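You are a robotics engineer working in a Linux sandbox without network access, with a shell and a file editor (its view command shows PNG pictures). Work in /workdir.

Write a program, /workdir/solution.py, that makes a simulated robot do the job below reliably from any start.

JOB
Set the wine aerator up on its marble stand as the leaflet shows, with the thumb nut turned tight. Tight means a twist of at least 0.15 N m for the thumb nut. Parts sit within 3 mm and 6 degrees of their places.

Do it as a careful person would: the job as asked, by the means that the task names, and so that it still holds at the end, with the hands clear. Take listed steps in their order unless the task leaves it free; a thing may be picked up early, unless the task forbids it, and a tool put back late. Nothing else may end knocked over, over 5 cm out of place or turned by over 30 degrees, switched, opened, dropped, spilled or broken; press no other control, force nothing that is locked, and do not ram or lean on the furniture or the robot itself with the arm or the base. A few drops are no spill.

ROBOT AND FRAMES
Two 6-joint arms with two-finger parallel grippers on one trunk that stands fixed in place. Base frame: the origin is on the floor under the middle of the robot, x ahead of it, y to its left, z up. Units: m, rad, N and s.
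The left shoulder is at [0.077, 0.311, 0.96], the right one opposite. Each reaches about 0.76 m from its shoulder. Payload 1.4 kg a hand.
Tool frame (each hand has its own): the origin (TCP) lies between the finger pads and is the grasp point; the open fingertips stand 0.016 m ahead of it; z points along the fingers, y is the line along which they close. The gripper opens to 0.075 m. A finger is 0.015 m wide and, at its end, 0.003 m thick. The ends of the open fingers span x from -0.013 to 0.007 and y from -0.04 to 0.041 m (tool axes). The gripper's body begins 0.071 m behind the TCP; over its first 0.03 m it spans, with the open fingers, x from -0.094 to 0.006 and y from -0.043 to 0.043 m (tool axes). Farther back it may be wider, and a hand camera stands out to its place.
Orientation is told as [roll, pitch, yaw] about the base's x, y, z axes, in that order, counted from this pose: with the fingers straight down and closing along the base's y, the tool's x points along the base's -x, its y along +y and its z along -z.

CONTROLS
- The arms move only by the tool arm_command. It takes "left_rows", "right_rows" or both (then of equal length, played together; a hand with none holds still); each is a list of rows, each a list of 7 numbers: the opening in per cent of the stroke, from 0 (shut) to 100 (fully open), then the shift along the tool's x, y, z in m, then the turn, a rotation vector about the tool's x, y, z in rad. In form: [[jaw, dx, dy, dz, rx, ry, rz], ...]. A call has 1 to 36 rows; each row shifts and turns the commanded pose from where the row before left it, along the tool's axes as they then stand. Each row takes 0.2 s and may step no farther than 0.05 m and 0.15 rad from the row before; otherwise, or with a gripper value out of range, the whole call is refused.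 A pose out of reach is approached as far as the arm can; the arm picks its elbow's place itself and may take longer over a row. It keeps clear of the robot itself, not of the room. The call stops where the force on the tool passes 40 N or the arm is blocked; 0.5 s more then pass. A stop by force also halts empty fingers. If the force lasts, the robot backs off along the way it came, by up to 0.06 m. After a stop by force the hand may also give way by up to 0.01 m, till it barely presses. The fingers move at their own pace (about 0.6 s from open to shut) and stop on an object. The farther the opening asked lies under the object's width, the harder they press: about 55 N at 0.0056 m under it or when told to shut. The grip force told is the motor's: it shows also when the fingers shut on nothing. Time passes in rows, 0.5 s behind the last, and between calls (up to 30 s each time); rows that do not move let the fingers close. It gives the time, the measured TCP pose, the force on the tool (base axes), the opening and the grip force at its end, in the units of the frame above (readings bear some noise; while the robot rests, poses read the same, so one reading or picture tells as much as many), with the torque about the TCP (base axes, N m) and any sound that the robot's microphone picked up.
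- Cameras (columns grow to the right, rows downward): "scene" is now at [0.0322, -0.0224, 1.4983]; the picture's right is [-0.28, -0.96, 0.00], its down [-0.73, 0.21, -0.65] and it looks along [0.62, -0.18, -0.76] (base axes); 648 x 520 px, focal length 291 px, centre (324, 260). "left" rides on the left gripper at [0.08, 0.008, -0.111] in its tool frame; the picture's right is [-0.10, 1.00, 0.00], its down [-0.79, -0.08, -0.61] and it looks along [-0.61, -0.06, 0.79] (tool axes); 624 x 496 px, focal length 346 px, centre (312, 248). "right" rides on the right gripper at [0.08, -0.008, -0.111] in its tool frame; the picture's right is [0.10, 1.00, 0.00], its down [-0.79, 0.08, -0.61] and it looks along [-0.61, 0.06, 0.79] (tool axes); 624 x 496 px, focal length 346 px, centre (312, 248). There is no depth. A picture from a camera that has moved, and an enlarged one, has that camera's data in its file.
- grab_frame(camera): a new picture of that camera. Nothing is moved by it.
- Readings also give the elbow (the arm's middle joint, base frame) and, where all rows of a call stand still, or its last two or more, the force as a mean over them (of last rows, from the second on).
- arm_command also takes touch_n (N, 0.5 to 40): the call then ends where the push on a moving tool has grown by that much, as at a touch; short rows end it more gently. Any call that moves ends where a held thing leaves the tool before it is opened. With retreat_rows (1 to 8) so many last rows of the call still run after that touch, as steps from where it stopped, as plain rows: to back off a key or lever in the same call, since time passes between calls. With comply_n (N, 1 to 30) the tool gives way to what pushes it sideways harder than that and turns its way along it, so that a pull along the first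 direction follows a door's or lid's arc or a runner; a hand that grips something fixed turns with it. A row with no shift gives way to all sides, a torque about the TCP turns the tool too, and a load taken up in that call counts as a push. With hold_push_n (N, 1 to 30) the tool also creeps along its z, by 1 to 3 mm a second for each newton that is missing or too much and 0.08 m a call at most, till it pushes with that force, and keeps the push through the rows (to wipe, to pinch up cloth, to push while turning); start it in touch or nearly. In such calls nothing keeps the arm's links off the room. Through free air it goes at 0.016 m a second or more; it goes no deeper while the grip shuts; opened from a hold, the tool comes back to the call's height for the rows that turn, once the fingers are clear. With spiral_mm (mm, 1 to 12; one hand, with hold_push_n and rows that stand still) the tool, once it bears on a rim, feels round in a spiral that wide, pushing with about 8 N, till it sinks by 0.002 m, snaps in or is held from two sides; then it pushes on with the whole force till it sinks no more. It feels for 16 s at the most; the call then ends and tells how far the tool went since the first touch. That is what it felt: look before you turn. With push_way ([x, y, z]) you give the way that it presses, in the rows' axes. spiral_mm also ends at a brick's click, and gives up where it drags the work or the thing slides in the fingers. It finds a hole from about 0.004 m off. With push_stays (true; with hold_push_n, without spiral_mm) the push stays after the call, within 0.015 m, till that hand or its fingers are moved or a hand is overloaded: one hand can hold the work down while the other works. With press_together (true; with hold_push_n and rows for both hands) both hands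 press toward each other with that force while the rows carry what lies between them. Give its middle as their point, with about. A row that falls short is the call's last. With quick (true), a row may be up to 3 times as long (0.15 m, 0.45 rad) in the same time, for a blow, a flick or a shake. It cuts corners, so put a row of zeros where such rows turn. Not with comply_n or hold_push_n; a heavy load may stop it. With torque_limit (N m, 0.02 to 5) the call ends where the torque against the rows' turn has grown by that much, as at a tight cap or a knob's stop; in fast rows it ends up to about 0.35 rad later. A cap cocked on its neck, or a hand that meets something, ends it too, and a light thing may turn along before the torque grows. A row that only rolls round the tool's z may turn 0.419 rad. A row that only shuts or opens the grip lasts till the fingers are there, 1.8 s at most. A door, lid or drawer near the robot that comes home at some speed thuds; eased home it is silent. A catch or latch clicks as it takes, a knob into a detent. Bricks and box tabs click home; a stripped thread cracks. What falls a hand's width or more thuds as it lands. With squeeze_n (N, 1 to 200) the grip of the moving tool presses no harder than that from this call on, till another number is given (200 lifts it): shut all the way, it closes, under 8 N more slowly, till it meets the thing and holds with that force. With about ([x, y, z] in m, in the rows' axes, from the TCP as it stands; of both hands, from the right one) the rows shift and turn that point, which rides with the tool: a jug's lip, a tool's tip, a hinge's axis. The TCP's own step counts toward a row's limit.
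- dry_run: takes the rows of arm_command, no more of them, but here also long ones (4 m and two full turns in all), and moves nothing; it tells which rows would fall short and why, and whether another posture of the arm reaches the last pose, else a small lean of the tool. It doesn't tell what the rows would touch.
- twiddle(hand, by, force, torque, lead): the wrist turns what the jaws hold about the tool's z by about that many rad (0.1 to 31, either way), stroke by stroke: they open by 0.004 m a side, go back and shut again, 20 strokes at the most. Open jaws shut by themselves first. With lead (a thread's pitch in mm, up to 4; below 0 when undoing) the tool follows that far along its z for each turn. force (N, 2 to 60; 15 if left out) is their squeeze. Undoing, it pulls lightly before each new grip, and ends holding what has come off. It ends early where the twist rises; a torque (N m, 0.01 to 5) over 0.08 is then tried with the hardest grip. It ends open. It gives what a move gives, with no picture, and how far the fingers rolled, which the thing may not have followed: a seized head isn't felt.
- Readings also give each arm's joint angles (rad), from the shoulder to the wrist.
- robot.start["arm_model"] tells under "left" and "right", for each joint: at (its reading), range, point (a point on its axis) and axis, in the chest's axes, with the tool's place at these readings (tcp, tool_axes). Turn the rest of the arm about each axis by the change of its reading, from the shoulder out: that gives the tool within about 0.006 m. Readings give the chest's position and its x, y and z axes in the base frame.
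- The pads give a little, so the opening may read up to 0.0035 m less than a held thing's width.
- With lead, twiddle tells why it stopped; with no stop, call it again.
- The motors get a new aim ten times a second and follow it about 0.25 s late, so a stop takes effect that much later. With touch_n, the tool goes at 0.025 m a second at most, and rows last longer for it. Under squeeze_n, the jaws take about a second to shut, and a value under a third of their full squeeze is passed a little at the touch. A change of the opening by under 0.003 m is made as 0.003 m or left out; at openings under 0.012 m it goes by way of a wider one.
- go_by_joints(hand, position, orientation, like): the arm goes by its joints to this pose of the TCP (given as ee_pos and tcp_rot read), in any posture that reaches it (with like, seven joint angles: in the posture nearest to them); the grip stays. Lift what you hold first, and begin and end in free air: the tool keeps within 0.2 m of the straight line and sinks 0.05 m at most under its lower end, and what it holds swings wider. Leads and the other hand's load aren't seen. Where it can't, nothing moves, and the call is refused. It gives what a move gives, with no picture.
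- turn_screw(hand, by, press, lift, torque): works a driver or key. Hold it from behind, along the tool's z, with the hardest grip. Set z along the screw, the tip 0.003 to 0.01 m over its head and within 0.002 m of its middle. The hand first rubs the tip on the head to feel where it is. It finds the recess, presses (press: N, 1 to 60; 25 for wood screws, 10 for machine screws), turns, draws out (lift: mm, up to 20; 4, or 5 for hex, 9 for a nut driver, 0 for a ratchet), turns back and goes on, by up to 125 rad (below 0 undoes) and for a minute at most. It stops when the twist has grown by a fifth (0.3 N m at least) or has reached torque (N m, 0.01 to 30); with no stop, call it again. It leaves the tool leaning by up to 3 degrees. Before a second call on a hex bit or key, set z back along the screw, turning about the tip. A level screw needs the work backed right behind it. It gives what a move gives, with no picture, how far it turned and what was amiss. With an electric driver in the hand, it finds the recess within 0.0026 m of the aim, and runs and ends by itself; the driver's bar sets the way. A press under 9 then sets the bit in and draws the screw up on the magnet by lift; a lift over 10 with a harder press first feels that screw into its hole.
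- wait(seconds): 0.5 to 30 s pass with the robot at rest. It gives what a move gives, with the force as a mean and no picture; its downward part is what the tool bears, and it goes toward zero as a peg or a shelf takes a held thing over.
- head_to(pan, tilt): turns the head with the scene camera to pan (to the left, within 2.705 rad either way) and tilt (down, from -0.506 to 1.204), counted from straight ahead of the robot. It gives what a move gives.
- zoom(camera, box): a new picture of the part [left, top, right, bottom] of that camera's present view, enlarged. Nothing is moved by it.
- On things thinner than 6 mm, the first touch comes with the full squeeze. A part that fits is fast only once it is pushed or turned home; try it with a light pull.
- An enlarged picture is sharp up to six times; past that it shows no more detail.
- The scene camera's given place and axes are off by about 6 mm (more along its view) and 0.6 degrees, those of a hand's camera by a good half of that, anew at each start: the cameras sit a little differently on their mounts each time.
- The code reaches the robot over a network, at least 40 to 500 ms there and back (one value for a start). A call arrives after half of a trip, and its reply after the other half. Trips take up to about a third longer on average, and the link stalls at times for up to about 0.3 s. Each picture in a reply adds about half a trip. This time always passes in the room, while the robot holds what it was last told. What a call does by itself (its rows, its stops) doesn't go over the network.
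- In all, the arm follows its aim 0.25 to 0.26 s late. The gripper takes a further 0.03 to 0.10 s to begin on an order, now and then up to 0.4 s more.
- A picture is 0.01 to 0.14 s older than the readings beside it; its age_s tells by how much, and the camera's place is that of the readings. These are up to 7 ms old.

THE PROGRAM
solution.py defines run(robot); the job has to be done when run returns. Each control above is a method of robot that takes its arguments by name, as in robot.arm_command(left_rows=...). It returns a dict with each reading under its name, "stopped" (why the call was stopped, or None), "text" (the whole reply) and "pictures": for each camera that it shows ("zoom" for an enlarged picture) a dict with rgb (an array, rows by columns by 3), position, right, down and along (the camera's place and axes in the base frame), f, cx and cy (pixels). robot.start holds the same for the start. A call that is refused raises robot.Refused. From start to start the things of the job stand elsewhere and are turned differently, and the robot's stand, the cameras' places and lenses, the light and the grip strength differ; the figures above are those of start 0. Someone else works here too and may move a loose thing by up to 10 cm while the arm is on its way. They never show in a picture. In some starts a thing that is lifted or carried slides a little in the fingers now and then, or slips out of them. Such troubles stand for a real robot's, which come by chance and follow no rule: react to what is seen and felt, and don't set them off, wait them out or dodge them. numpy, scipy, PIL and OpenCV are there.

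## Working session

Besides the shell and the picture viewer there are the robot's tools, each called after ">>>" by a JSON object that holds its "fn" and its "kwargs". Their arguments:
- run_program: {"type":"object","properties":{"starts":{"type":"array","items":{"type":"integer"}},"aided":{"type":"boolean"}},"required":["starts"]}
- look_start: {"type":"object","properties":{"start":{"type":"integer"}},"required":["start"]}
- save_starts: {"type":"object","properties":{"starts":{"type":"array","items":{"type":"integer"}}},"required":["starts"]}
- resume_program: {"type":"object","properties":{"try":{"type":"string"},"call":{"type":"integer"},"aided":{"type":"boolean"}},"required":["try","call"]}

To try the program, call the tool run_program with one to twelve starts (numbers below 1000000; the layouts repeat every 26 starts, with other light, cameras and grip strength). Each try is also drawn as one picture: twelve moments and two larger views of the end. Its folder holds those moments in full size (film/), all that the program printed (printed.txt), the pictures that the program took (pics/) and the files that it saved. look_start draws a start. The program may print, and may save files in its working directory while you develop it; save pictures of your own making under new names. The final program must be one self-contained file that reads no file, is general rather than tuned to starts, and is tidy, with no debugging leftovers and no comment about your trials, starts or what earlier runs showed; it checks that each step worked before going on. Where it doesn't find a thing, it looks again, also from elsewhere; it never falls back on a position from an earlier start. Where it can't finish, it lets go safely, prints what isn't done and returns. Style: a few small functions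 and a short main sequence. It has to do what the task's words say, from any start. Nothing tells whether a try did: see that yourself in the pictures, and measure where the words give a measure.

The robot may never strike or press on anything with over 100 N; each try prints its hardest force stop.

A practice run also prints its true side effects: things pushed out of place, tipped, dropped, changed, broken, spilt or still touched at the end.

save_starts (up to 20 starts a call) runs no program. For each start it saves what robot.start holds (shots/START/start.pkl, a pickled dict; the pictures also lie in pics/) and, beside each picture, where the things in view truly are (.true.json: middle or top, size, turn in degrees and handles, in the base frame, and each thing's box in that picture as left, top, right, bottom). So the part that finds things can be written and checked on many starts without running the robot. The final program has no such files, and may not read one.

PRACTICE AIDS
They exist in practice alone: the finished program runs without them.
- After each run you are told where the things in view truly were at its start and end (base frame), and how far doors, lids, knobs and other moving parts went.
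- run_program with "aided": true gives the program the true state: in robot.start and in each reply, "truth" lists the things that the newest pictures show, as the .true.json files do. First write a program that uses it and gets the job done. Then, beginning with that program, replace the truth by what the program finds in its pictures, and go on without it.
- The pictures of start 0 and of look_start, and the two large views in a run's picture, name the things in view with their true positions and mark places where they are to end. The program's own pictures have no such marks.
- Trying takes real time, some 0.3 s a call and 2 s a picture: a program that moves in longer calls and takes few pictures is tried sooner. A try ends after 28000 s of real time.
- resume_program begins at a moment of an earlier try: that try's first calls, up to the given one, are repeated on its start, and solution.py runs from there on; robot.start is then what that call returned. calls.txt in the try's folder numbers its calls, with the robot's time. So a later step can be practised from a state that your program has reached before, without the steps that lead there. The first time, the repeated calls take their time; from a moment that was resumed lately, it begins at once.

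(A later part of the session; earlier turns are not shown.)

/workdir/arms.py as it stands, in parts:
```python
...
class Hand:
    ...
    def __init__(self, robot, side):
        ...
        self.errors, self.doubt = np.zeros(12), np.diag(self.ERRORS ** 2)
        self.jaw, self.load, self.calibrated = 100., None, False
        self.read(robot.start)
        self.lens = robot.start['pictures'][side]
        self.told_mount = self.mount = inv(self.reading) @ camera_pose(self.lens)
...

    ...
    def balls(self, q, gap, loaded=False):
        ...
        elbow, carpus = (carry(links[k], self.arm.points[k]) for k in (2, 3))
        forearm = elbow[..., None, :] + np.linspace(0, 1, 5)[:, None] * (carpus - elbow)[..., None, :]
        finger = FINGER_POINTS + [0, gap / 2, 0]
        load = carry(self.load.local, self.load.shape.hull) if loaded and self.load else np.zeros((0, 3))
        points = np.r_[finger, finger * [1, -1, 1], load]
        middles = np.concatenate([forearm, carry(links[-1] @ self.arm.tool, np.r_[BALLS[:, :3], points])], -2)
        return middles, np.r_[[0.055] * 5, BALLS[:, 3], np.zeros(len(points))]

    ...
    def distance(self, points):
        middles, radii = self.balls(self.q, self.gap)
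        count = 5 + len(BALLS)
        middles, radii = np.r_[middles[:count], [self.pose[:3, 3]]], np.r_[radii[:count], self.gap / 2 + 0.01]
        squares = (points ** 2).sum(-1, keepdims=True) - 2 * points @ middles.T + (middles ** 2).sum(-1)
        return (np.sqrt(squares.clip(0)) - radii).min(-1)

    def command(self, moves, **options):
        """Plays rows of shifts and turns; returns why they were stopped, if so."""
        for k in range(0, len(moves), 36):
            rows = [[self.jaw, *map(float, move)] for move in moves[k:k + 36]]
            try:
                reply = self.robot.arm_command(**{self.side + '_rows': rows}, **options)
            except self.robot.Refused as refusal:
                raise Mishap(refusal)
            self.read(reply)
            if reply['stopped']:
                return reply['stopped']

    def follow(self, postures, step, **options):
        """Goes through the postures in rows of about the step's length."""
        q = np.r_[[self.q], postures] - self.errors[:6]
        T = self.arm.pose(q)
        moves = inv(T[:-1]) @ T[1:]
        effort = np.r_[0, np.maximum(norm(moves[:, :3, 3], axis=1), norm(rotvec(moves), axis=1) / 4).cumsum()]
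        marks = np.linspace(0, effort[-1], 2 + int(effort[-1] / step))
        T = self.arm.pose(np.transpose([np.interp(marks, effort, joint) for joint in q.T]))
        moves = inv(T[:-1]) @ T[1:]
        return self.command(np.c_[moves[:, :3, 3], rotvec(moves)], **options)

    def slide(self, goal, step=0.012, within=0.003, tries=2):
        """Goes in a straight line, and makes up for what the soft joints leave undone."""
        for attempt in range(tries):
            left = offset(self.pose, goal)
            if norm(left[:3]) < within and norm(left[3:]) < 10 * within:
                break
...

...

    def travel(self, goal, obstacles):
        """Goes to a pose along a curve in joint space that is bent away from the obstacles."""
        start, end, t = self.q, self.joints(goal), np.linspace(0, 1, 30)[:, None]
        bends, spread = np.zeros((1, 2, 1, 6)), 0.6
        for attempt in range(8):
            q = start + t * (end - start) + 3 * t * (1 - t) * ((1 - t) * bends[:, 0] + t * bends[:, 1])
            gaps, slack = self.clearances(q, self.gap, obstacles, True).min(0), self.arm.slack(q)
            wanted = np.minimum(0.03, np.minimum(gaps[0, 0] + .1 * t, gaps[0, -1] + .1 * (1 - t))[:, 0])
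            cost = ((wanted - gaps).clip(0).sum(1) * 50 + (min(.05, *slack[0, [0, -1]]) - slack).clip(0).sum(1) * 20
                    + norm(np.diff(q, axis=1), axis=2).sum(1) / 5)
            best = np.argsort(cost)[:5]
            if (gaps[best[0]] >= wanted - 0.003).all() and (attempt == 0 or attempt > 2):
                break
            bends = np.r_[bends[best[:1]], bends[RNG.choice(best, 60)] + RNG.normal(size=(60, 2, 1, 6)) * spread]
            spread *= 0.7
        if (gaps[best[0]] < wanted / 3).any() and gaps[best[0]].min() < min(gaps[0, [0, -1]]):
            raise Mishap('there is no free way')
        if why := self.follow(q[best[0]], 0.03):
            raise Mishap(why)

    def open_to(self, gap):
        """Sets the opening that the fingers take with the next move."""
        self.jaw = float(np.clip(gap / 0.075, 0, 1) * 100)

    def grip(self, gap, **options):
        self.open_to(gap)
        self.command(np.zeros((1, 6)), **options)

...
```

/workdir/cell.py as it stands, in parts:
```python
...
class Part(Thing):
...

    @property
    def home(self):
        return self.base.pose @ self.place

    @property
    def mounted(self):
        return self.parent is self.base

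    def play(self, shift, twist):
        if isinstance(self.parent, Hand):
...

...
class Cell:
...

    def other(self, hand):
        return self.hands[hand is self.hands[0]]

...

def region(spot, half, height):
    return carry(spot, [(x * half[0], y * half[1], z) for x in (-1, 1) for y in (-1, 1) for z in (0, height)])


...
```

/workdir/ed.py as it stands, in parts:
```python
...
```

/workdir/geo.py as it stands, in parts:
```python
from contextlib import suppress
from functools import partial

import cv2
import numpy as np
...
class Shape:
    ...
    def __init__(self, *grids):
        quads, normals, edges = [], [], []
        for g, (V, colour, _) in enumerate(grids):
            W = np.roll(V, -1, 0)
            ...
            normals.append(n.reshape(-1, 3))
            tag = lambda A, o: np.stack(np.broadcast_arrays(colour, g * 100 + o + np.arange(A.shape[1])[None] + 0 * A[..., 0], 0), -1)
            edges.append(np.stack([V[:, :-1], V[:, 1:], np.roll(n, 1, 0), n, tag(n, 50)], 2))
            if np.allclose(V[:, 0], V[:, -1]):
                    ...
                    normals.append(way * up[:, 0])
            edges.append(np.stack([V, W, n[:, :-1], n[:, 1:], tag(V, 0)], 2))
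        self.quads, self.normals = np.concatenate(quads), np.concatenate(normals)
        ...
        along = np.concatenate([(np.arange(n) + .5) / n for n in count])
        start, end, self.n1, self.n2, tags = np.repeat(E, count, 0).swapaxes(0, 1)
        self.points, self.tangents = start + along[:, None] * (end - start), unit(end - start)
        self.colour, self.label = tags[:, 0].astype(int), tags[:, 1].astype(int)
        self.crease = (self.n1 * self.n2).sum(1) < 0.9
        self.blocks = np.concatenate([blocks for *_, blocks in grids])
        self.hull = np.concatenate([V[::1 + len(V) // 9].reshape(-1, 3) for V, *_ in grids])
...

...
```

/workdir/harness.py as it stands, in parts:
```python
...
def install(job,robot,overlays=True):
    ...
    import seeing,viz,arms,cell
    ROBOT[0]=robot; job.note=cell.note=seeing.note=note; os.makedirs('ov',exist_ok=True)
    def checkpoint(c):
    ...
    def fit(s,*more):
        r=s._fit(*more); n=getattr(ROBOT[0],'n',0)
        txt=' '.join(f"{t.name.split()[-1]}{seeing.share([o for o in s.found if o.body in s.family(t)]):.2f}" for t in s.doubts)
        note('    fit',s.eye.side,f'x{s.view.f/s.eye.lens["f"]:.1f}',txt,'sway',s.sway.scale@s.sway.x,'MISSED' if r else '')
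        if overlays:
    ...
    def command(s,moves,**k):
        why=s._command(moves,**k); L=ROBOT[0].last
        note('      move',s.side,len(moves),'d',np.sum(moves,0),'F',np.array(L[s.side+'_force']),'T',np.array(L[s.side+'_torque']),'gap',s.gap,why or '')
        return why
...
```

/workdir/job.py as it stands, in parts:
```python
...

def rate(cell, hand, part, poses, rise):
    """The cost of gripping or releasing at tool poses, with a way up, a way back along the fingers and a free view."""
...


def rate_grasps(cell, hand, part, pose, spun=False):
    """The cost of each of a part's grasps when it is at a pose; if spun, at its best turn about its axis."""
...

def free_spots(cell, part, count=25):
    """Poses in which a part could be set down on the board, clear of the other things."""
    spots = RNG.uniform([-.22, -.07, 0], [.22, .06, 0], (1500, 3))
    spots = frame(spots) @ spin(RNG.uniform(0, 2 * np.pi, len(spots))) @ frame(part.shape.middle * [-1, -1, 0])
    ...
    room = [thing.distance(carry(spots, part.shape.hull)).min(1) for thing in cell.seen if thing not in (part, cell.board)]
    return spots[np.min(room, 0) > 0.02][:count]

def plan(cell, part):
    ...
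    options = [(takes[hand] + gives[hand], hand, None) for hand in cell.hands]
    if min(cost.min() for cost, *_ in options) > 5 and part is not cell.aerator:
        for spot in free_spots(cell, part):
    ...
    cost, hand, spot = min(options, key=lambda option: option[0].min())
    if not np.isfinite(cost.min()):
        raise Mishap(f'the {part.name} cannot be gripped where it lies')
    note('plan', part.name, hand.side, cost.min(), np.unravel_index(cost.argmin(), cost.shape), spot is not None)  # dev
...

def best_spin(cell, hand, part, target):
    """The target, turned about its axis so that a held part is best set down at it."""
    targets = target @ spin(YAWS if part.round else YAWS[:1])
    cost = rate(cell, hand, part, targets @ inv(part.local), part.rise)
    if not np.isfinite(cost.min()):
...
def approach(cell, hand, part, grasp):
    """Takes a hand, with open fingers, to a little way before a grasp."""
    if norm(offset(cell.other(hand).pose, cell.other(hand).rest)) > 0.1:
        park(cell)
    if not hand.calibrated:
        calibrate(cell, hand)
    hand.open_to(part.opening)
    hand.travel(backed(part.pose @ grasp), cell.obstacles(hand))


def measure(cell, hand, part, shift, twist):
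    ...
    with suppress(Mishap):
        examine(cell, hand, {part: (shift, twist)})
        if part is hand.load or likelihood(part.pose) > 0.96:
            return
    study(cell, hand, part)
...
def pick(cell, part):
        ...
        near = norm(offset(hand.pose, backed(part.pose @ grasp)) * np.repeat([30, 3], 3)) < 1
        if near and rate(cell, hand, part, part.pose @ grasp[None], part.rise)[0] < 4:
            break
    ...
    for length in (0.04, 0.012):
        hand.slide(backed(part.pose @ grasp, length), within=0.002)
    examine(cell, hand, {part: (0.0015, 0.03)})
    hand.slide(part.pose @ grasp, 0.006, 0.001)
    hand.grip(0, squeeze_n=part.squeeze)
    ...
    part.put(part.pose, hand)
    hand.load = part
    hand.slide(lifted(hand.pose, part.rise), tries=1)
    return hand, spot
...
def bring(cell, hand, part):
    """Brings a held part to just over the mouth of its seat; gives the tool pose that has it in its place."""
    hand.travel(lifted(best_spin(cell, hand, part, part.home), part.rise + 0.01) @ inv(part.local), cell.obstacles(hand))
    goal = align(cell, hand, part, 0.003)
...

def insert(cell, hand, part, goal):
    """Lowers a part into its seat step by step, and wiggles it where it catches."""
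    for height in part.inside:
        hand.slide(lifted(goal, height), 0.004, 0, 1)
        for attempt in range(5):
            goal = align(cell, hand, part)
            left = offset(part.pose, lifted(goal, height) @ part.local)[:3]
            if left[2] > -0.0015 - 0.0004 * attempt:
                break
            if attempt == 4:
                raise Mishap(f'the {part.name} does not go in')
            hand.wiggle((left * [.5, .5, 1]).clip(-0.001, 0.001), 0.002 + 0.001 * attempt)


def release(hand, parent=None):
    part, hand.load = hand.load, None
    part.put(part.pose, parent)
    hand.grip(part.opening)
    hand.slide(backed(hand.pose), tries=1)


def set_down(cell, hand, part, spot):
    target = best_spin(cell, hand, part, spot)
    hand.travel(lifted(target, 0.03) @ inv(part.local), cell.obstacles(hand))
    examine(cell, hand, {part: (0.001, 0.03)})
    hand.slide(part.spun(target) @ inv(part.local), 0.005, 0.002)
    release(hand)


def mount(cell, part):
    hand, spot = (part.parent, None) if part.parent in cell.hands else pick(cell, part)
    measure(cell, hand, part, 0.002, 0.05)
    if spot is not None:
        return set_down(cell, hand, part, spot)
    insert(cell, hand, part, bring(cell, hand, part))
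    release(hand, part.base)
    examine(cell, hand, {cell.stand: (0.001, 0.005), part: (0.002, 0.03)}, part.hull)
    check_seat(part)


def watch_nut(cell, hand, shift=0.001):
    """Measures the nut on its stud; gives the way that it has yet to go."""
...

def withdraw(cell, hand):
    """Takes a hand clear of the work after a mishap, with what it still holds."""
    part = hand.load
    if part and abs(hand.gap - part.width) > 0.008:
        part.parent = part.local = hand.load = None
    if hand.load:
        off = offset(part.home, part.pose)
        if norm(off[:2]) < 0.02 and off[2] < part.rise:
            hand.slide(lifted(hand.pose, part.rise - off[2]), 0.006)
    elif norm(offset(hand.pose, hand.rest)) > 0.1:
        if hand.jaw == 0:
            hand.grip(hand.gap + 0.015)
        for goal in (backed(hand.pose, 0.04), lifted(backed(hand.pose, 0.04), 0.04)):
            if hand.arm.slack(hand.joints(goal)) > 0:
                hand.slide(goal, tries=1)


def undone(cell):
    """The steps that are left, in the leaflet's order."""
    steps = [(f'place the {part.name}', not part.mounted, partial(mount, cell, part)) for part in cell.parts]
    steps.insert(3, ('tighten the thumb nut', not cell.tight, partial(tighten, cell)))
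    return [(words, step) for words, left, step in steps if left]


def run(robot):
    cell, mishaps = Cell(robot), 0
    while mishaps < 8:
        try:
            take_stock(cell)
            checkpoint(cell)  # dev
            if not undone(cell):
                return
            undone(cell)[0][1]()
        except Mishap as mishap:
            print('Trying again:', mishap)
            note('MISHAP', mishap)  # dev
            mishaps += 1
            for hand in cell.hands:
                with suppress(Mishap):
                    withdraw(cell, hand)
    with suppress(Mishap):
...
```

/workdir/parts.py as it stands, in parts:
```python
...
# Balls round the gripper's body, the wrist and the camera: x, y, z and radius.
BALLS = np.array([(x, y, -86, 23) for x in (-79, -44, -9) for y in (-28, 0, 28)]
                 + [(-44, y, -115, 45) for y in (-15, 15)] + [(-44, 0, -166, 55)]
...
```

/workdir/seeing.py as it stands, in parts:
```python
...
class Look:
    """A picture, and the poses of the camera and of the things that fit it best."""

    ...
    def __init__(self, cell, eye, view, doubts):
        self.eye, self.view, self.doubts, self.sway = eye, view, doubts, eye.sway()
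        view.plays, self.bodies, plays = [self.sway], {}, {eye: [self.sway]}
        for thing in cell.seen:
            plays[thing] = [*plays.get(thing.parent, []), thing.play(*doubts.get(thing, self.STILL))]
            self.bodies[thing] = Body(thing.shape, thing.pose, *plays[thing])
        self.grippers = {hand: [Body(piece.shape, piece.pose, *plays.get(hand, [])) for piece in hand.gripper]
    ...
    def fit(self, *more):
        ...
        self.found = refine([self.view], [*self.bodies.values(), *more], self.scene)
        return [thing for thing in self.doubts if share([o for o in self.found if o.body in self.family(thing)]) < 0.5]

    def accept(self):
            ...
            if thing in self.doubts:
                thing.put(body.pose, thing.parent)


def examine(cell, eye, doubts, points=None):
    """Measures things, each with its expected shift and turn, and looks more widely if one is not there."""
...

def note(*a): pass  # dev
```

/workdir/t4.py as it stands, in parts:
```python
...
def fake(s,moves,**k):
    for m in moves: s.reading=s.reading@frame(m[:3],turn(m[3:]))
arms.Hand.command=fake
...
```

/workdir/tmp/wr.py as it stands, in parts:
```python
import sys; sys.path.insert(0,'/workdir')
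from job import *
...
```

```bash
cd /workdir && cat > tmp/e1.py <<'EOF'
import sys; sys.path.insert(0,'/workdir')
from ed import *
sub('geo.py',
("""        quads, normals, edges = [], [], []
        for g, (V, colour, _) in enumerate(grids):""","""        quads, normals, edges = [], [], []
        for V, colour, _ in grids:"""),
("""            tag = lambda A, o: np.stack(np.broadcast_arrays(colour, g * 100 + o + np.arange(A.shape[1])[None] + 0 * A[..., 0], 0), -1)
            edges.append(np.stack([V[:, :-1], V[:, 1:], np.roll(n, 1, 0), n, tag(n, 50)], 2))""",
"""            edges.append(np.stack([V[:, :-1], V[:, 1:], np.roll(n, 1, 0), n, np.full_like(n, colour)], 2))"""),
("n[:, 1:], tag(V, 0)], 2))","n[:, 1:], np.full_like(V, colour)], 2))"),
("start, end, self.n1, self.n2, tags =","start, end, self.n1, self.n2, colours ="),
("""        self.colour, self.label = tags[:, 0].astype(int), tags[:, 1].astype(int)
        self.crease = (self.n1 * self.n2).sum(1) < 0.9
""","""        self.colour, self.crease = colours[:, 0].astype(int), (self.n1 * self.n2).sum(1) < 0.9
"""))
sub('parts.py',
("BALLS = np.array([(x, y, -86, 23) for x in (-79, -44, -9) for y in (-28, 0, 28)]",
 "BALLS = np.array([(x, y, -83, 26) for x in (-82, -57, -31, -6) for y in (-31, -10, 10, 31)]"))
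sub('arms.py',
("""        self.jaw, self.load, self.calibrated = 100., None, False
""","""        self.jaw, self.load, self.calibrated = 100., None, False
        self.misses, self.strikes = [], 0
"""),
("""        forearm = elbow[..., None, :] + np.linspace(0, 1, 5)[:, None] * (carpus - elbow)[..., None, :]
""","""        forearm = elbow[..., None, :] + np.linspace(0, 1, 5)[:, None] * (carpus - elbow)[..., None, :]
        motor = carry(links[3], [1.4 * self.arm.points[4] - 0.4 * self.arm.wrist])
"""),
("""        middles = np.concatenate([forearm, carry(links[-1] @ self.arm.tool, np.r_[BALLS[:, :3], points])], -2)
        return middles, np.r_[[0.055] * 5, BALLS[:, 3], np.zeros(len(points))]""",
"""        middles = np.concatenate([forearm, motor, carry(links[-1] @ self.arm.tool, np.r_[BALLS[:, :3], points])], -2)
        return middles, np.r_[[0.055] * 5, 0.043, BALLS[:, 3], np.zeros(len(points))]"""),
("""        count = 5 + len(BALLS)
        middles, radii = np.r_[middles[:count], [self.pose[:3, 3]]], np.r_[radii[:count], self.gap / 2 + 0.01]
""","""        middles, radii = np.r_[middles[radii > 0], [self.pose[:3, 3]]], np.r_[radii[radii > 0], self.gap / 2 + 0.01]
"""))
cut('arms.py','    def command(self, moves','    def slide(',
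'''    def command(self, moves, **options):
        """Plays motions of the tool as rows; returns why they were stopped, if so."""
        rows = np.c_[np.full(len(moves), self.jaw), moves[:, :3, 3], rotvec(moves)].tolist()
        for k in range(0, len(rows), 36):
            try:
                reply = self.robot.arm_command(**{self.side + '_rows': rows[k:k + 36]}, **options)
            except self.robot.Refused as refusal:
                raise Mishap(refusal)
            self.read(reply)
            if reply['stopped']:
                return reply['stopped']

    def follow(self, postures, step, **options):
        """Goes through the postures in rows of about the step's length, and backs off if the tool is held up."""
        q = np.r_[[self.q], postures] - self.errors[:6]
        T = self.arm.pose(q)
        moves = inv(T[:-1]) @ T[1:]
        effort = np.r_[0, np.maximum(norm(moves[:, :3, 3], axis=1), norm(rotvec(moves), axis=1) / 4).cumsum()]
        marks = np.linspace(0, effort[-1], 2 + int(effort[-1] / step))
        T = self.arm.pose(np.transpose([np.interp(marks, effort, joint) for joint in q.T]))
        moves = inv(T[:-1]) @ T[1:]
        stopped, short = self.command(moves, **options), norm(offset(self.reading, T[-1])[:3])
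        if not stopped and short > 0.02:
            self.command(inv(moves[::-1][:int(short / step) + 2]))
            raise Mishap('the arm has met something')
        return stopped

''')
cut('arms.py','    def travel(','    def open_to(',
'''    def travel(self, goal, obstacles):
        """Goes to a pose along a short curve in joint space that is bent away from the obstacles."""
        start, end, t = self.q, self.joints(goal), np.sin(np.linspace(0, np.pi / 2, 36))[:, None] ** 2
        ends = self.clearances(np.array([start, end]), self.gap, obstacles, True).min(0)
        wanted = (ends + 0.06 * norm(end - start) * np.c_[t, 1 - t]).min(1).clip(None, 0.03)
        bends, least_slack = np.zeros((1, 2, 1, 6)), min(0.05, *self.arm.slack(np.array([start, end])))
        for spread in np.geomspace(0.25, 0.015, 9) * min(norm(end - start), 2):
            q = start + t * (end - start) + 3 * t * (1 - t) * ((1 - t) * bends[:, 0] + t * bends[:, 1])
            gaps = self.clearances(q, self.gap, obstacles, True).min(0)
            cost = (50 * (wanted - gaps).clip(0) + 20 * (least_slack - self.arm.slack(q)).clip(0)).sum(1)
            for path, weight in (q, 0.2), (self.arm.pose(q)[..., :3, 3], 2):
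                cost += weight * norm(np.diff(path, axis=1), axis=2).sum(1)
            best = np.argsort(cost)[:5]
            if len(bends) == 1 and not self.load and (gaps >= wanted - 0.002).all():
                break
            bends = np.r_[bends[best[:1]], bends[RNG.choice(best, 60)] + RNG.normal(size=(60, 2, 1, 6)) * spread]
        note('    way', (gaps[best[0]] - wanted).min(), ends, len(q))  # dev
        if (gaps[best[0]] < np.minimum(wanted / 3, ends.min() - 0.001)).any():
            raise Mishap('there is no free way')
        if why := self.follow(q[best[0]], 0.03):
            raise Mishap(why)

''')
sub('arms.py',("self.command(np.zeros((1, 6)), **options)","self.command(np.eye(4)[None], **options)"))
s=open('arms.py').read()+"\n\ndef note(*a): pass  # dev\n"; open('arms.py','w').write(s)
sub('seeing.py',("\n\ndef note(*a): pass  # dev\n",""))

sub('cell.py',
("""    def other(self, hand):""","""    @property
    def missing(self):
        return [thing for thing in (self.holder, *self.parts) if thing.local is None]

    def other(self, hand):"""))
cut('cell.py','def region(',None,
'''def vantages(cell, hand, point):
    """The free poses, from the easiest on, in which a hand's camera looks down on a point."""
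    poses = frame(point + 0.19 * UP, pointing(YAWS, np.radians(30)))
    poses[:, :2, 3] -= 0.17 * unit(poses[:, :2, 2])
    q = hand.joints(poses)
    room, slack = hand.clearances(q, hand.gap, cell.obstacles(hand)).min(0), hand.arm.slack(q)
    order = np.argsort(abs(q[:, 4] - np.pi / 2) - 20 * room.clip(None, 0.05) - 5 * slack.clip(None, 0.2))
    return [poses[k] for k in order if room[k] > 0.015 and slack[k] > 0.02]


def calibrate(cell, hand):
    """Shows the stand to a hand's camera, to learn how the arm and the camera differ from what they tell."""
    for pose in vantages(cell, hand, cell.stand.pose[:3, 3])[:3]:
        hand.travel(pose, cell.obstacles(hand))
        view = shoot(hand)
        look = Look(cell, hand, view, {cell.stand: Look.STILL})
        look.seek()
        look.fit()
        mount, fingers = Play(view.guess[:3, 3], (.0015, .0015, .004), .004, view.guess[:3, :3]), look.grippers[hand][:2]
        view.plays.append(mount)
        search([view], fingers, mount, look.scene)
        if not look.fit(*fingers):
            hand.mount, hand.calibrated = inv(hand.pose) @ mount.motion() @ view.guess, True
            return look.accept()
    raise Mishap('the hand camera does not see the stand')


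def go_to(cell, hand, pose):
    """Takes a hand to a pose at the work, with the other hand out of its way."""
    if norm(offset(cell.other(hand).pose, cell.other(hand).rest)) > 0.1:
        park(cell)
    if not hand.calibrated:
        calibrate(cell, hand)
    hand.travel(pose, cell.obstacles(hand))


def region(spot, half, height):
    return carry(spot, [(x * half[0], y * half[1], z) for x in (-1, 1) for y in (-1, 1) for z in (0, height)])


def find_stand(cell):
    """Searches the table for the stand: straight ahead, and then to either side."""
    for pan in (0., -0.6, 0.6):
        cell.head.aim(pan, 0.95)
        spot = spin(pan) @ frame((0.47, 0, TABLE_HEIGHT))
        view = shoot(cell.head, region(spot, (.25, .35), .03))
        seen, pose = best_fit(cell.stand, sightings(view, STAND, ALL_ROUND, spot, (.22, .3)), [])
        note('found stand', seen, pose)  # dev
        if seen > 0.5:
            cell.stand.put(pose)
            return examine(cell, cell.head, {cell.stand: (0.003, 0.03)})
    raise Mishap('the stand is not to be seen')


def survey(cell):
    """Finds the stand and the board under it, and sets the head's camera by them."""
    find_stand(cell)
    spot, yaws = frame(cell.stand.pose[:3, 3]), spin(np.radians(np.arange(-180, 0, 2)))
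    view = shoot(cell.head, region(spot, (.25, .3), 0))
    seen, pose = best_fit(cell.board, sightings(view, BOARD, yaws, spot, (.15, .15)), [cell.stand])
    note('found board', seen, pose)  # dev
    if seen < 0.5:
        raise Mishap('the board is not to be seen')
    cell.board.put(pose)
    examine(cell, cell.head, {cell.board: (0.003, 0.01), cell.stand: (0.003, 0.02)})
    cell.head.unsure = 0


def in_the_open(cell, thing, view, found):
    """Those sightings of a thing in a view that lie neither in nor wholly behind another one."""
    poses, others = np.array([pose for *_, pose in found]), [other for other in cell.seen if other is not cell.board]
    inside = np.min([other.distance(carry(poses, thing.shape.middle)) for other in others], 0) < 0.002
    points = carry(poses, thing.shape.points[::len(thing.shape.points) // 12])
    behind = hidden(view, points.reshape(-1, 3), others).reshape(len(poses), -1).mean(1) > 0.7
    return [f for f, covered in zip(found, inside | behind) if not covered]


def find_things(cell, eye, spots, half=(.1, .15)):
    """Searches round some spots, in enlarged pictures, for what is missing, and takes the surest finds first."""
    views = [shoot(eye, region(spot, np.add(half, (.035, .01)), .04)) for spot in spots if cell.missing]
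    found = {thing: {view: sightings(view, thing.shape, thing.attitudes(), spot, half) for view, spot in zip(views, spots)}
             for thing in cell.missing}
    while cell.missing:
        fits = {thing: best_fit(thing, [f for item in found[thing].items() for f in in_the_open(cell, thing, *item)], cell.seen)
                for thing in cell.missing}
        surest = max(fits, key=lambda thing: (fits[thing][0] > 0.57) * fits[thing][0] * thing.shape.span)
        note('found', surest.name, *fits[surest])  # dev
        if fits[surest][0] <= 0.57:
            return
        surest.put(fits[surest][1])


def scout(cell):
    """Searches the board with the hands' cameras for what the head does not see."""
    for x, hand in product((0.17, -0.17, 0), cell.hands):
        spot = cell.board.pose @ frame((x, 0, 0))
        for pose in RNG.permutation(vantages(cell, hand, spot[:3, 3])[:9])[:2]:
            if cell.missing:
                go_to(cell, hand, pose)
                with suppress(Mishap):
                    examine(cell, hand, {cell.board: Look.STILL})
                find_things(cell, hand, [spot], (.1, .11))


def check_seat(part):
    """Makes sure that a part, as just measured, sits in its place; gives the height at which it stands over it."""
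    off = offset(part.spun(part.home), part.pose)
    note('  seat', part.name, off)  # dev
    seated = norm(off[:2]) < 0.003 and -0.004 < off[2] < part.thread + 0.004 and norm(off[3:]) < 0.1
    part.put(part.pose, part.base if seated else None)
    if not seated:
        raise Mishap(f'the {part.name} does not sit in its place')
    height = np.clip(off[2], 0, 1.3 * part.thread)
    part.local = lifted(part.place, height) if part.round else frame(part.place[:3, 3], part.local[:3, :3])
    return height


def review(cell, thing):
    """Measures a loose thing or the part last placed anew from the head, and forgets it if it is not there."""
    try:
        examine(cell, cell.head, {thing: (0.003, 0.03)})
    except Mishap:
        thing.parent = thing.local = None
        return
    if thing is cell.holder or thing is not cell.last and thing is not cell.next:
        return
    with suppress(Mishap):
        check_seat(thing)


def take_stock(cell):
    """Checks from the head where everything is, and searches for what has gone."""
    park(cell)
    if cell.board.local is None:
        survey(cell)
    try:
        examine(cell, cell.head, {cell.stand: (0.003, 0.03)})
    except Mishap:
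        find_stand(cell)
    if any(hand.load for hand in cell.hands):
        return
    for thing in cell.seen[2:]:
        if thing.parent is None or thing is cell.last and not (thing is cell.nut and cell.threaded):
            review(cell, thing)
    find_things(cell, cell.head, [cell.board.pose @ frame((x, -0.03, 0)) for x in (-.285, -.095, .095, .285)])
    find_things(cell, cell.head, [lifted(cell.stand.pose, 0.02)], (.08, .052))
    if (part := cell.next) in cell.missing:
        part.put(part.home, part.base)
        review(cell, part)
    scout(cell)
''')
sub('cell.py',
("""    def other(self, hand):""","""    @property
    def last(self):
        return next((part for part in self.parts[::-1] if part.mounted), None)

    @property
    def next(self):
        return next((part for part in self.parts if not part.mounted), None)

    def other(self, hand):"""),
("""    if thing is cell.holder or thing is not cell.last and thing is not cell.next:
        return
    with suppress(Mishap):
        check_seat(thing)
""","""    if thing in (cell.last, cell.next):
        with suppress(Mishap):
            check_seat(thing)
"""))
sub('geo.py',("from functools import partial\n","from functools import partial\nfrom itertools import product\n"))

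cut('job.py','def rate(','def rate_grasps(',
'''def blindness(cell, hand, part, poses):
    """The share of the camera's lines of sight to a part that other things cut off, at and before tool poses."""
    starts = np.outer([-.3, 0, .3], (0, part.width, 0))[:, None, None]
    eyes = hand.mount[:3, 3] - np.outer([0, 0.055], UP)
    sight = carry(poses, (starts + (eyes[:, None] - starts) * np.linspace(.2, .9, 8)[:, None]).reshape(-1, 3))
    free = np.min([thing.distance(sight) for thing in cell.seen[1:] if thing is not part], 0)
    return np.exp(-free.reshape(-1, 6, 8).min(2) / 0.006).mean(1)


def rate(cell, hand, part, poses, rise):
    """The cost of gripping or releasing at tool poses: by room, reach and view, and by how near they are to a miss."""
    ways = np.array([poses, backed(poses, .02), backed(poses), lifted(poses, rise / 2), lifted(poses, rise + .01)])
    q, obstacles = hand.joints(ways), cell.obstacles(hand, part, cell.other(hand))
    slack, cost = hand.arm.slack(q).min(0), np.full(poses.shape[:-2], np.inf)
    near = slack > 0.04
    gaps = hand.clearances(q[:, near], part.opening, obstacles)
    cost[near] = np.where(gaps.min((0, 1)) > 0.0005, np.exp(-gaps / 0.007).max(1).sum(0), np.inf)
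    cost[near] += 3 * blindness(cell, hand, part, poses[near]) ** 2
    cost += sum(np.exp(-norm((poses - miss) * [2, 2, 2, 10], axis=(-2, -1)) ** 2) for miss in hand.misses)
    return cost + np.exp(-slack / 0.15) + 0.1 * abs(q[0, ..., 4] - np.pi / 2) + 0.1 * abs(q[0, ..., 5])


''')
sub('job.py',
('''    """Poses in which a part could be set down on the board, clear of the other things."""
''','''    """Poses in which a part could be set down: on the board, clear of the other things, or the aerator in its holder."""
    if part is cell.aerator and cell.holder in cell.seen:
        return lifted(cell.holder.pose, [0.003])
'''),
(" > 5 and part is not cell.aerator:"," > 5:"),
('''def best_spin(cell, hand, part, target):
    """The target, turned about its axis so that a held part is best set down at it."""
    targets = target @ spin(YAWS if part.round else YAWS[:1])
''','''def best_target(cell, hand, part, targets):
    """Of some poses, each turned about its axis if the held part is round, the one at which it is best set down."""
    targets = (targets[..., None, :, :] @ spin(YAWS if part.round else YAWS[:1])).reshape(-1, 4, 4)
'''),
("    if not np.isfinite(cost.min()):\n        raise Mishap(f'the {part.name} does not lie well","    if not np.isfinite(cost).any():\n        raise Mishap(f'the {part.name} does not lie well"),
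('''    if norm(offset(cell.other(hand).pose, cell.other(hand).rest)) > 0.1:
        park(cell)
    if not hand.calibrated:
        calibrate(cell, hand)
    hand.open_to(part.opening)
    hand.travel(backed(part.pose @ grasp), cell.obstacles(hand))
''','''    hand.open_to(part.opening if hand.calibrated else 0.075)
    go_to(cell, hand, backed(part.pose @ grasp))
    hand.open_to(part.opening)
'''),
('''        hand.slide(backed(part.pose @ grasp, length), within=0.002)
    examine(cell, hand, {part: (0.0015, 0.03)})
''','''        hand.slide(backed(part.pose @ grasp, length), within=0.002)
        examine(cell, hand, {part: (0.0015, 0.03)})
'''),
("    hand.load = part\n","    hand.load, hand.strikes = part, 0\n"),
("lifted(best_spin(cell, hand, part, part.home)","lifted(best_target(cell, hand, part, part.home)"))
cut('job.py','def insert(','def watch_nut(',
'''def insert(cell, hand, part, goal):
    """Lowers a part into its seat step by step, and wiggles it where it catches."""
    for height in part.inside:
        hand.slide(lifted(goal, height), 0.004, 0, 1)
        for attempt in range(5):
            goal = align(cell, hand, part)
            left = offset(part.pose, lifted(goal, height) @ part.local)
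            if norm(left[:2]) > 0.0045 or norm(left[3:]) > 0.1:
                raise Mishap(f'the {part.name} has caught on its seat')
            if left[2] > -0.002 - 0.0003 * attempt:
                break
            if attempt == 4:
                raise Mishap(f'the {part.name} does not go in')
            hand.wiggle((left[:3] * [.5, .5, 1]).clip(-0.001, 0.001), min(0.002 + 0.001 * attempt, -left[2]))


def release(hand, parent=None):
    part, hand.load = hand.load, None
    part.put(part.pose, parent)
    hand.grip(part.opening)
    hand.slide(backed(hand.pose), tries=1)


def set_down(cell, hand, spots):
    """Sets the held part down at the best of some spots."""
    part = hand.load
    target = best_target(cell, hand, part, spots)
    hand.travel(lifted(target, part.rise) @ inv(part.local), cell.obstacles(hand))
    for height in (0.4 * part.rise, 0):
        with suppress(Mishap):
            examine(cell, hand, {part: (0.001, 0.03)})
        hand.slide(lifted(part.spun(target), height) @ inv(part.local), 0.005, 0.002)
    release(hand)


def mount(cell, part):
    """Takes a part to its place; sets it down instead if it needs a new grasp or this one has failed twice."""
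    hand, spot = (part.parent, None) if part.parent in cell.hands else pick(cell, part)
    if hand.strikes > 1:
        return set_down(cell, hand, free_spots(cell, part))
    measure(cell, hand, part, 0.002, 0.05)
    if spot is not None:
        return set_down(cell, hand, spot)
    insert(cell, hand, part, bring(cell, hand, part))
    release(hand, part.base)
    examine(cell, hand, {cell.stand: (0.001, 0.005), part: (0.002, 0.03)}, part.hull)
    check_seat(part)
    for hand in cell.hands:
        hand.misses.clear()


''')
cut('job.py','def withdraw(',None,
'''def withdraw(cell, hand):
    """Takes a hand clear of the work after a mishap, with what it still holds, and notes where it was."""
    part, hand.strikes = hand.load, hand.strikes + 1
    hand.misses.append(hand.pose)
    if part and abs(hand.gap - part.width) > 0.008:
        part.parent = part.local = hand.load = None
    if hand.load:
        off = offset(part.home, part.pose)
        if norm(off[:2]) < 0.02 and off[2] < part.rise:
            hand.slide(lifted(hand.pose, part.rise - off[2]), 0.006)
    elif norm(offset(hand.pose, hand.rest)) > 0.1:
        if hand.jaw == 0:
            hand.grip(hand.gap + 0.015)
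        for goal in (backed(hand.pose, 0.04), lifted(backed(hand.pose, 0.04), 0.04)):
            if hand.arm.slack(hand.joints(goal)) > 0:
                hand.slide(goal, tries=1)


# ---------------------------------------------------------------- the job

def undone(cell):
    """The steps that are left, in the leaflet's order."""
    steps = [(f'place the {part.name}', not part.mounted, partial(mount, cell, part)) for part in cell.parts]
    steps.insert(3, ('tighten the thumb nut', not cell.tight, partial(tighten, cell)))
    return [(words, step) for words, left, step in steps if left]


def advance(cell):
    """Checks the work and does the next step; tells whether it has found the job done."""
    take_stock(cell)
    checkpoint(cell)  # dev
    for _, step in (steps := undone(cell))[:1]:
        step()
    return not steps


def let_go(cell):
    """Sets down what a hand still holds, and takes both hands clear."""
    for hand in cell.hands:
        if hand.load:
            set_down(cell, hand, free_spots(cell, hand.load))
    park(cell)
    return True


def attempt(cell, action):
    """Gives what an action gives, or takes the hands clear if it fails."""
    try:
        return action(cell)
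    except (Mishap, cell.head.robot.Refused, np.linalg.LinAlgError) as mishap:
        print('A step failed:', mishap)
        note('MISHAP', mishap)  # dev
        for hand in cell.hands:
            with suppress(Mishap):
                withdraw(cell, hand)


def run(robot):
    cell = Cell(robot)
    for _ in range(30):
        if attempt(cell, advance):
            return
        if len(cell.hands[0].misses) >= 9:
            break
    any(attempt(cell, let_go) for _ in range(3))
    print('Not done:', ', '.join(words for words, _ in undone(cell)) or 'the last check')


def checkpoint(cell): pass  # dev
''')
sub('harness.py',("job.note=cell.note=seeing.note=note","job.note=cell.note=seeing.note=arms.note=note"),
("'d',np.sum(moves,0),","'d',np.r_[moves[:,:3,3].sum(0),arms.rotvec(moves).sum(0)],"))
for f in ('t3.py','t4.py'): sub(f,("for m in moves: s.reading=s.reading@frame(m[:3],turn(m[3:]))","for m in moves: s.reading=s.reading@m"))
EOF
python tmp/e1.py && (for n in "0 1 2" "3 4 5" "6 7 8" "9 10 11"; do OPENBLAS_NUM_THREADS=1 python t3.py $n > "tmp/t3_${n// /_}.txt" 2>&1 & done; wait); cat tmp/t3_0_1_2.txt tmp/t3_3_4_5.txt tmp/t3_6_7_8.txt tmp/t3_9_10_11.txt | grep -v "found\|seat" | sed 's/    plan //; s/np.int64//g; s/ False//' | tr '\n' '|' | sed 's/|start/\nstart/g; s/holder \[[^|]*//g'
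```

```text
start 0| t 27.188726902008057 |drip cup right 1.103 (9,2)|ring arm left 0.5049 (1,9)|thumb nut left 0.7119 (3,9)|    strokes [25, 21]|aerator right 0.4175 (9,4)|sieve right 0.5226 (9,4)| t 27.679421186447144
start 1| t 31.22968602180481 |drip cup right 1.261 (10,3)|ring arm left 0.482 (1,7)|thumb nut left 0.7148 (0,5)|    strokes [27, 23]|aerator right 0.3284 (8,4)|sieve right 0.5612 (2,3)| t 31.754577159881592
start 2| t 33.359803915023804 |drip cup right 1.379 (5,1)|ring arm left 1.234 (0,3)|thumb nut right 0.8554 (9,7)|    strokes [27, 25]|aerator right 0.5804 (5,4)|sieve right 0.468 (4,3)| t 33.933812379837036
start 3| t 28.255685806274414 |drip cup right 1.187 (7,3)|ring arm left 1.683 (2,5) True|thumb nut right 0.7639 (9,9)|    strokes [23, 23]|aerator right 0.293 (7,4)|sieve right 0.461 (8,3)| t 29.251240968704224
start 4| t 33.45470714569092 |drip cup right 1.481 (1,1)|ring arm right 0.4797 (1,9)|thumb nut left 0.739 (1,9)|    strokes [23, 23]|aerator right 0.7997 (3,4)|sieve right 0.457 (4,4)| t 33.972161531448364
start 5| t 30.000423431396484 |drip cup right 1.221 (7,2)|ring arm left 0.5745 (1,9)|thumb nut left 0.7369 (7,9)|    strokes [25, 21]|aerator right 0.3173 (9,4)|sieve right 0.4986 (7,3)| t 30.38129711151123
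start 6| t 25.186340808868408 |drip cup left 1.416 (23,0)|ring arm left 0.6729 (0,3)|thumb nut right 0.8836 (8,9)|    strokes [27, 19]|aerator left 0.3434 (1,3)|sieve right 0.8695 (6,4)| t 25.68342876434326
start 7| t 33.11504006385803 |drip cup left 1.161 (3,3)|ring arm left 0.5491 (1,9)|thumb nut left 0.7755 (6,9)|    strokes [23, 15]|aerator right 0.7905 (8,4)|sieve right 0.8493 (2,4)| t 33.52499198913574
start 8| t 34.53177738189697 |drip cup right 1.722 (12,0)|ring arm right 0.4091 (1,7)|thumb nut left 0.7275 (23,9)|    strokes [23, 25]|aerator right 0.5889 (3,4)|sieve right 0.4469 (4,4)| t 34.74662446975708
start 9| t 30.41859221458435 |drip cup right 1.133 (9,3)|ring arm left 0.5068 (1,7)|thumb nut left 0.7196 (5,7)|    strokes [25, 17]|aerator right 0.3505 (7,4)|sieve right 0.6099 (3,4)| t 30.83947491645813
start 10| t 29.623138666152954 |drip cup left 1.09 (4,1)|ring arm left 0.4794 (1,7)|thumb nut left 0.7786 (3,7)|    strokes [27, 21]|aerator right 0.2741 (8,4)|sieve left 0.4434 (2,3)| t 30.094624042510986
start 11| t 31.2789249420166 |drip cup right 4.03 (8,0)|ring arm left 3.555 (2,3) True|thumb nut right 0.9614 (8,7)|    strokes [27, 25]|aerator left 0.3655 (0,3)|sieve right 0.567 (6,4)| t 32.48838663101196|
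```

```bash
cd /workdir && cat > tmp/c11.py <<'EOF'
import sys; sys.path.insert(0,'/workdir')
import job,harness,pickle,arms,os
from job import *
from emu import Emu
def fake(s,moves,**k):
    for m in moves: s.reading=s.reading@m
arms.Hand.command=fake
n=int(sys.argv[1]); f=f'/workdir/tmp/cell{n}.pkl'
rb=Emu(n);cell=Cell(rb)
things=[cell.board,cell.stand,cell.holder,*cell.parts]
if os.path.exists(f):
    for t,p in zip(things,pickle.load(open(f,'rb'))): t.put(p)
else:
    take_stock(cell); pickle.dump([t.pose for t in things],open(f,'wb'))
np.set_printoptions(precision=2,suppress=True,linewidth=200)
for t in things: print(t.name,(inv(cell.board.pose)@t.pose)[:3,3]*1000,np.degrees(heading(inv(cell.board.pose)@t.pose)).round())
p=cell.cup
for h in cell.hands:
    tk=rate_grasps(cell,h,p,p.pose); gv=rate_grasps(cell,h,p,p.home,True)
    print(h.side,'give',gv[0])
    for k in range(24):
        if np.isfinite(tk[k]).any(): print(k,round(np.degrees(heading(p.pose@p.grasps[k,0],2))),tk[k],blindness(cell,h,p,p.pose@p.grasps[k]))
p.put(p.home,p.base); p=cell.ring_arm
for h in cell.hands:
    print(h.side); print(rate_grasps(cell,h,p,p.pose)); print(rate_grasps(cell,h,p,p.home,True))
EOF
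OPENBLAS_NUM_THREADS=1 python tmp/c11.py 11
```

```text
board [0. 0. 0.] -0.0
stand [ 6.61 39.52  0.  ] -0.0
holder [136.01 -45.66   0.  ] 1.0
drip cup [135.56   5.33  -0.36] -0.0
ring arm [-130.17   28.93   -0.11] 164.0
thumb nut [-205.    -50.81    0.09] -0.0
aerator [-40.43 -87.44  -0.57] -0.0
sieve [178.77 -97.4   -0.99] -0.0
left give [1.19 1.03 1.16 1.02 1.19]
right give [1.24 0.7  0.82 0.66 0.78]
5 23 [3.99 4.31 4.44  inf  inf] [0.93 0.93 0.9  0.89 0.88]
6 35 [4.03 4.22 4.55  inf  inf] [0.99 1.   1.   1.   1.  ]
7 47 [3.94 4.29 4.35  inf  inf] [0.96 0.99 0.93 0.9  0.87]
8 59 [2.79  inf  inf  inf  inf] [0.66 0.67 0.63 0.63 0.63]
left
[[ inf  inf  inf  inf  inf  inf  inf  inf  inf  inf]
 [ inf  inf  inf  inf  inf  inf  inf  inf  inf  inf]
 [ inf  inf 1.18 0.71 0.86 0.4  0.86 0.4  0.92 0.45]
 [ inf  inf 1.63 0.97 1.07 0.61 1.15 0.7  1.51 1.06]]
[[ inf  inf 0.32 0.27 0.25 0.17 0.24 0.16 0.23 0.15]
 [ inf  inf  inf  inf  inf  inf  inf  inf  inf  inf]
 [ inf  inf  inf  inf  inf  inf  inf  inf  inf  inf]
 [ inf  inf  inf  inf  inf  inf  inf  inf  inf  inf]]
right
[[ inf  inf  inf  inf  inf  inf  inf  inf  inf  inf]
 [ inf  inf  inf  inf  inf  inf  inf  inf  inf  inf]
 [ inf  inf  inf  inf  inf  inf  inf  inf  inf  inf]
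 [1.19 0.83 1.01 0.56 0.98 0.52 1.05 0.6  1.39 0.94]]
[[ inf  inf  inf  inf  inf  inf  inf  inf  inf  inf]
 [ inf  inf  inf  inf 0.73  inf 0.23 0.16 0.2  0.12]
 [ inf  inf  inf  inf  inf  inf  inf  inf  inf  inf]
 [ inf  inf  inf  inf  inf  inf  inf  inf  inf  inf]]
```

```bash
cd /workdir && cat > tmp/e2.py <<'EOF'
import sys; sys.path.insert(0,'/workdir')
from ed import *
sub('seeing.py',
('''        self.eye, self.view, self.doubts, self.sway = eye, view, doubts, eye.sway()
        view.plays, self.bodies, plays = [self.sway], {}, {eye: [self.sway]}
        for thing in cell.seen:
            plays[thing] = [*plays.get(thing.parent, []), thing.play(*doubts.get(thing, self.STILL))]
''','''        self.eye, self.view, self.sway = eye, view, eye.sway()
        self.covered = [part for part in cell.parts if part in doubts and not part.parent
                        and Outline(view, part, cell.seen, 100, False).bare < 0.2]
        self.doubts = {thing: doubt for thing, doubt in doubts.items() if thing not in self.covered}
        view.plays, self.bodies, plays = [self.sway], {}, {eye: [self.sway]}
        for thing in cell.seen:
            plays[thing] = [*plays.get(thing.parent, []), thing.play(*self.doubts.get(thing, self.STILL))]
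'''),
('''    """A picture, and the poses of the camera and of the things that fit it best."""''',
 '''    """A picture, and the poses of the camera and of the things that fit it best; a covered part is left as it is."""'''),
('''        return [thing for thing in self.doubts if share([o for o in self.found if o.body in self.family(thing)]) < 0.5]
''','''        missed = [thing for thing in self.doubts if share([o for o in self.found if o.body in self.family(thing)]) < 0.5]
        return missed + self.covered * int(share(self.found) < 0.5)
'''),
('''                thing.put(body.pose, thing.parent)

''','''                thing.put(body.pose, thing.parent)
        return self

'''))
sub('job.py',
('''        examine(cell, hand, {part: (shift, twist)})
        if part is hand.load or likelihood(part.pose) > 0.96:
''','''        if examine(cell, hand, {part: (shift, twist)}).covered or part is hand.load or likelihood(part.pose) > 0.96:
'''),
("3 * blindness(","1.5 * blindness("),
("part.rise)[0] < 4:","part.rise)[0] < 5:"),
("def free_spots(cell, part, count=25):","def free_spots(cell, part):"),
("(1500, 3))","(4000, 3))"),
("> 0.02][:count]","> 0.02][:60]"))
sub('harness.py',("""for t in s.doubts)
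""","""for t in s.doubts)+(f' COVERED{seeing.share(s.found):.2f}' if s.covered else '')
"""))
EOF
python tmp/e2.py && OPENBLAS_NUM_THREADS=1 python t3.py 11 | grep plan; cp stub.py solution.py
```

```text
    plan drip cup right 3.382 (8,0) False
    plan ring arm left 2.039 (3,3) True
    plan thumb nut right 0.9393 (8,7) False
    plan aerator left 0.3313 (0,3) False
    plan sieve right 0.5645 (6,4) False
```

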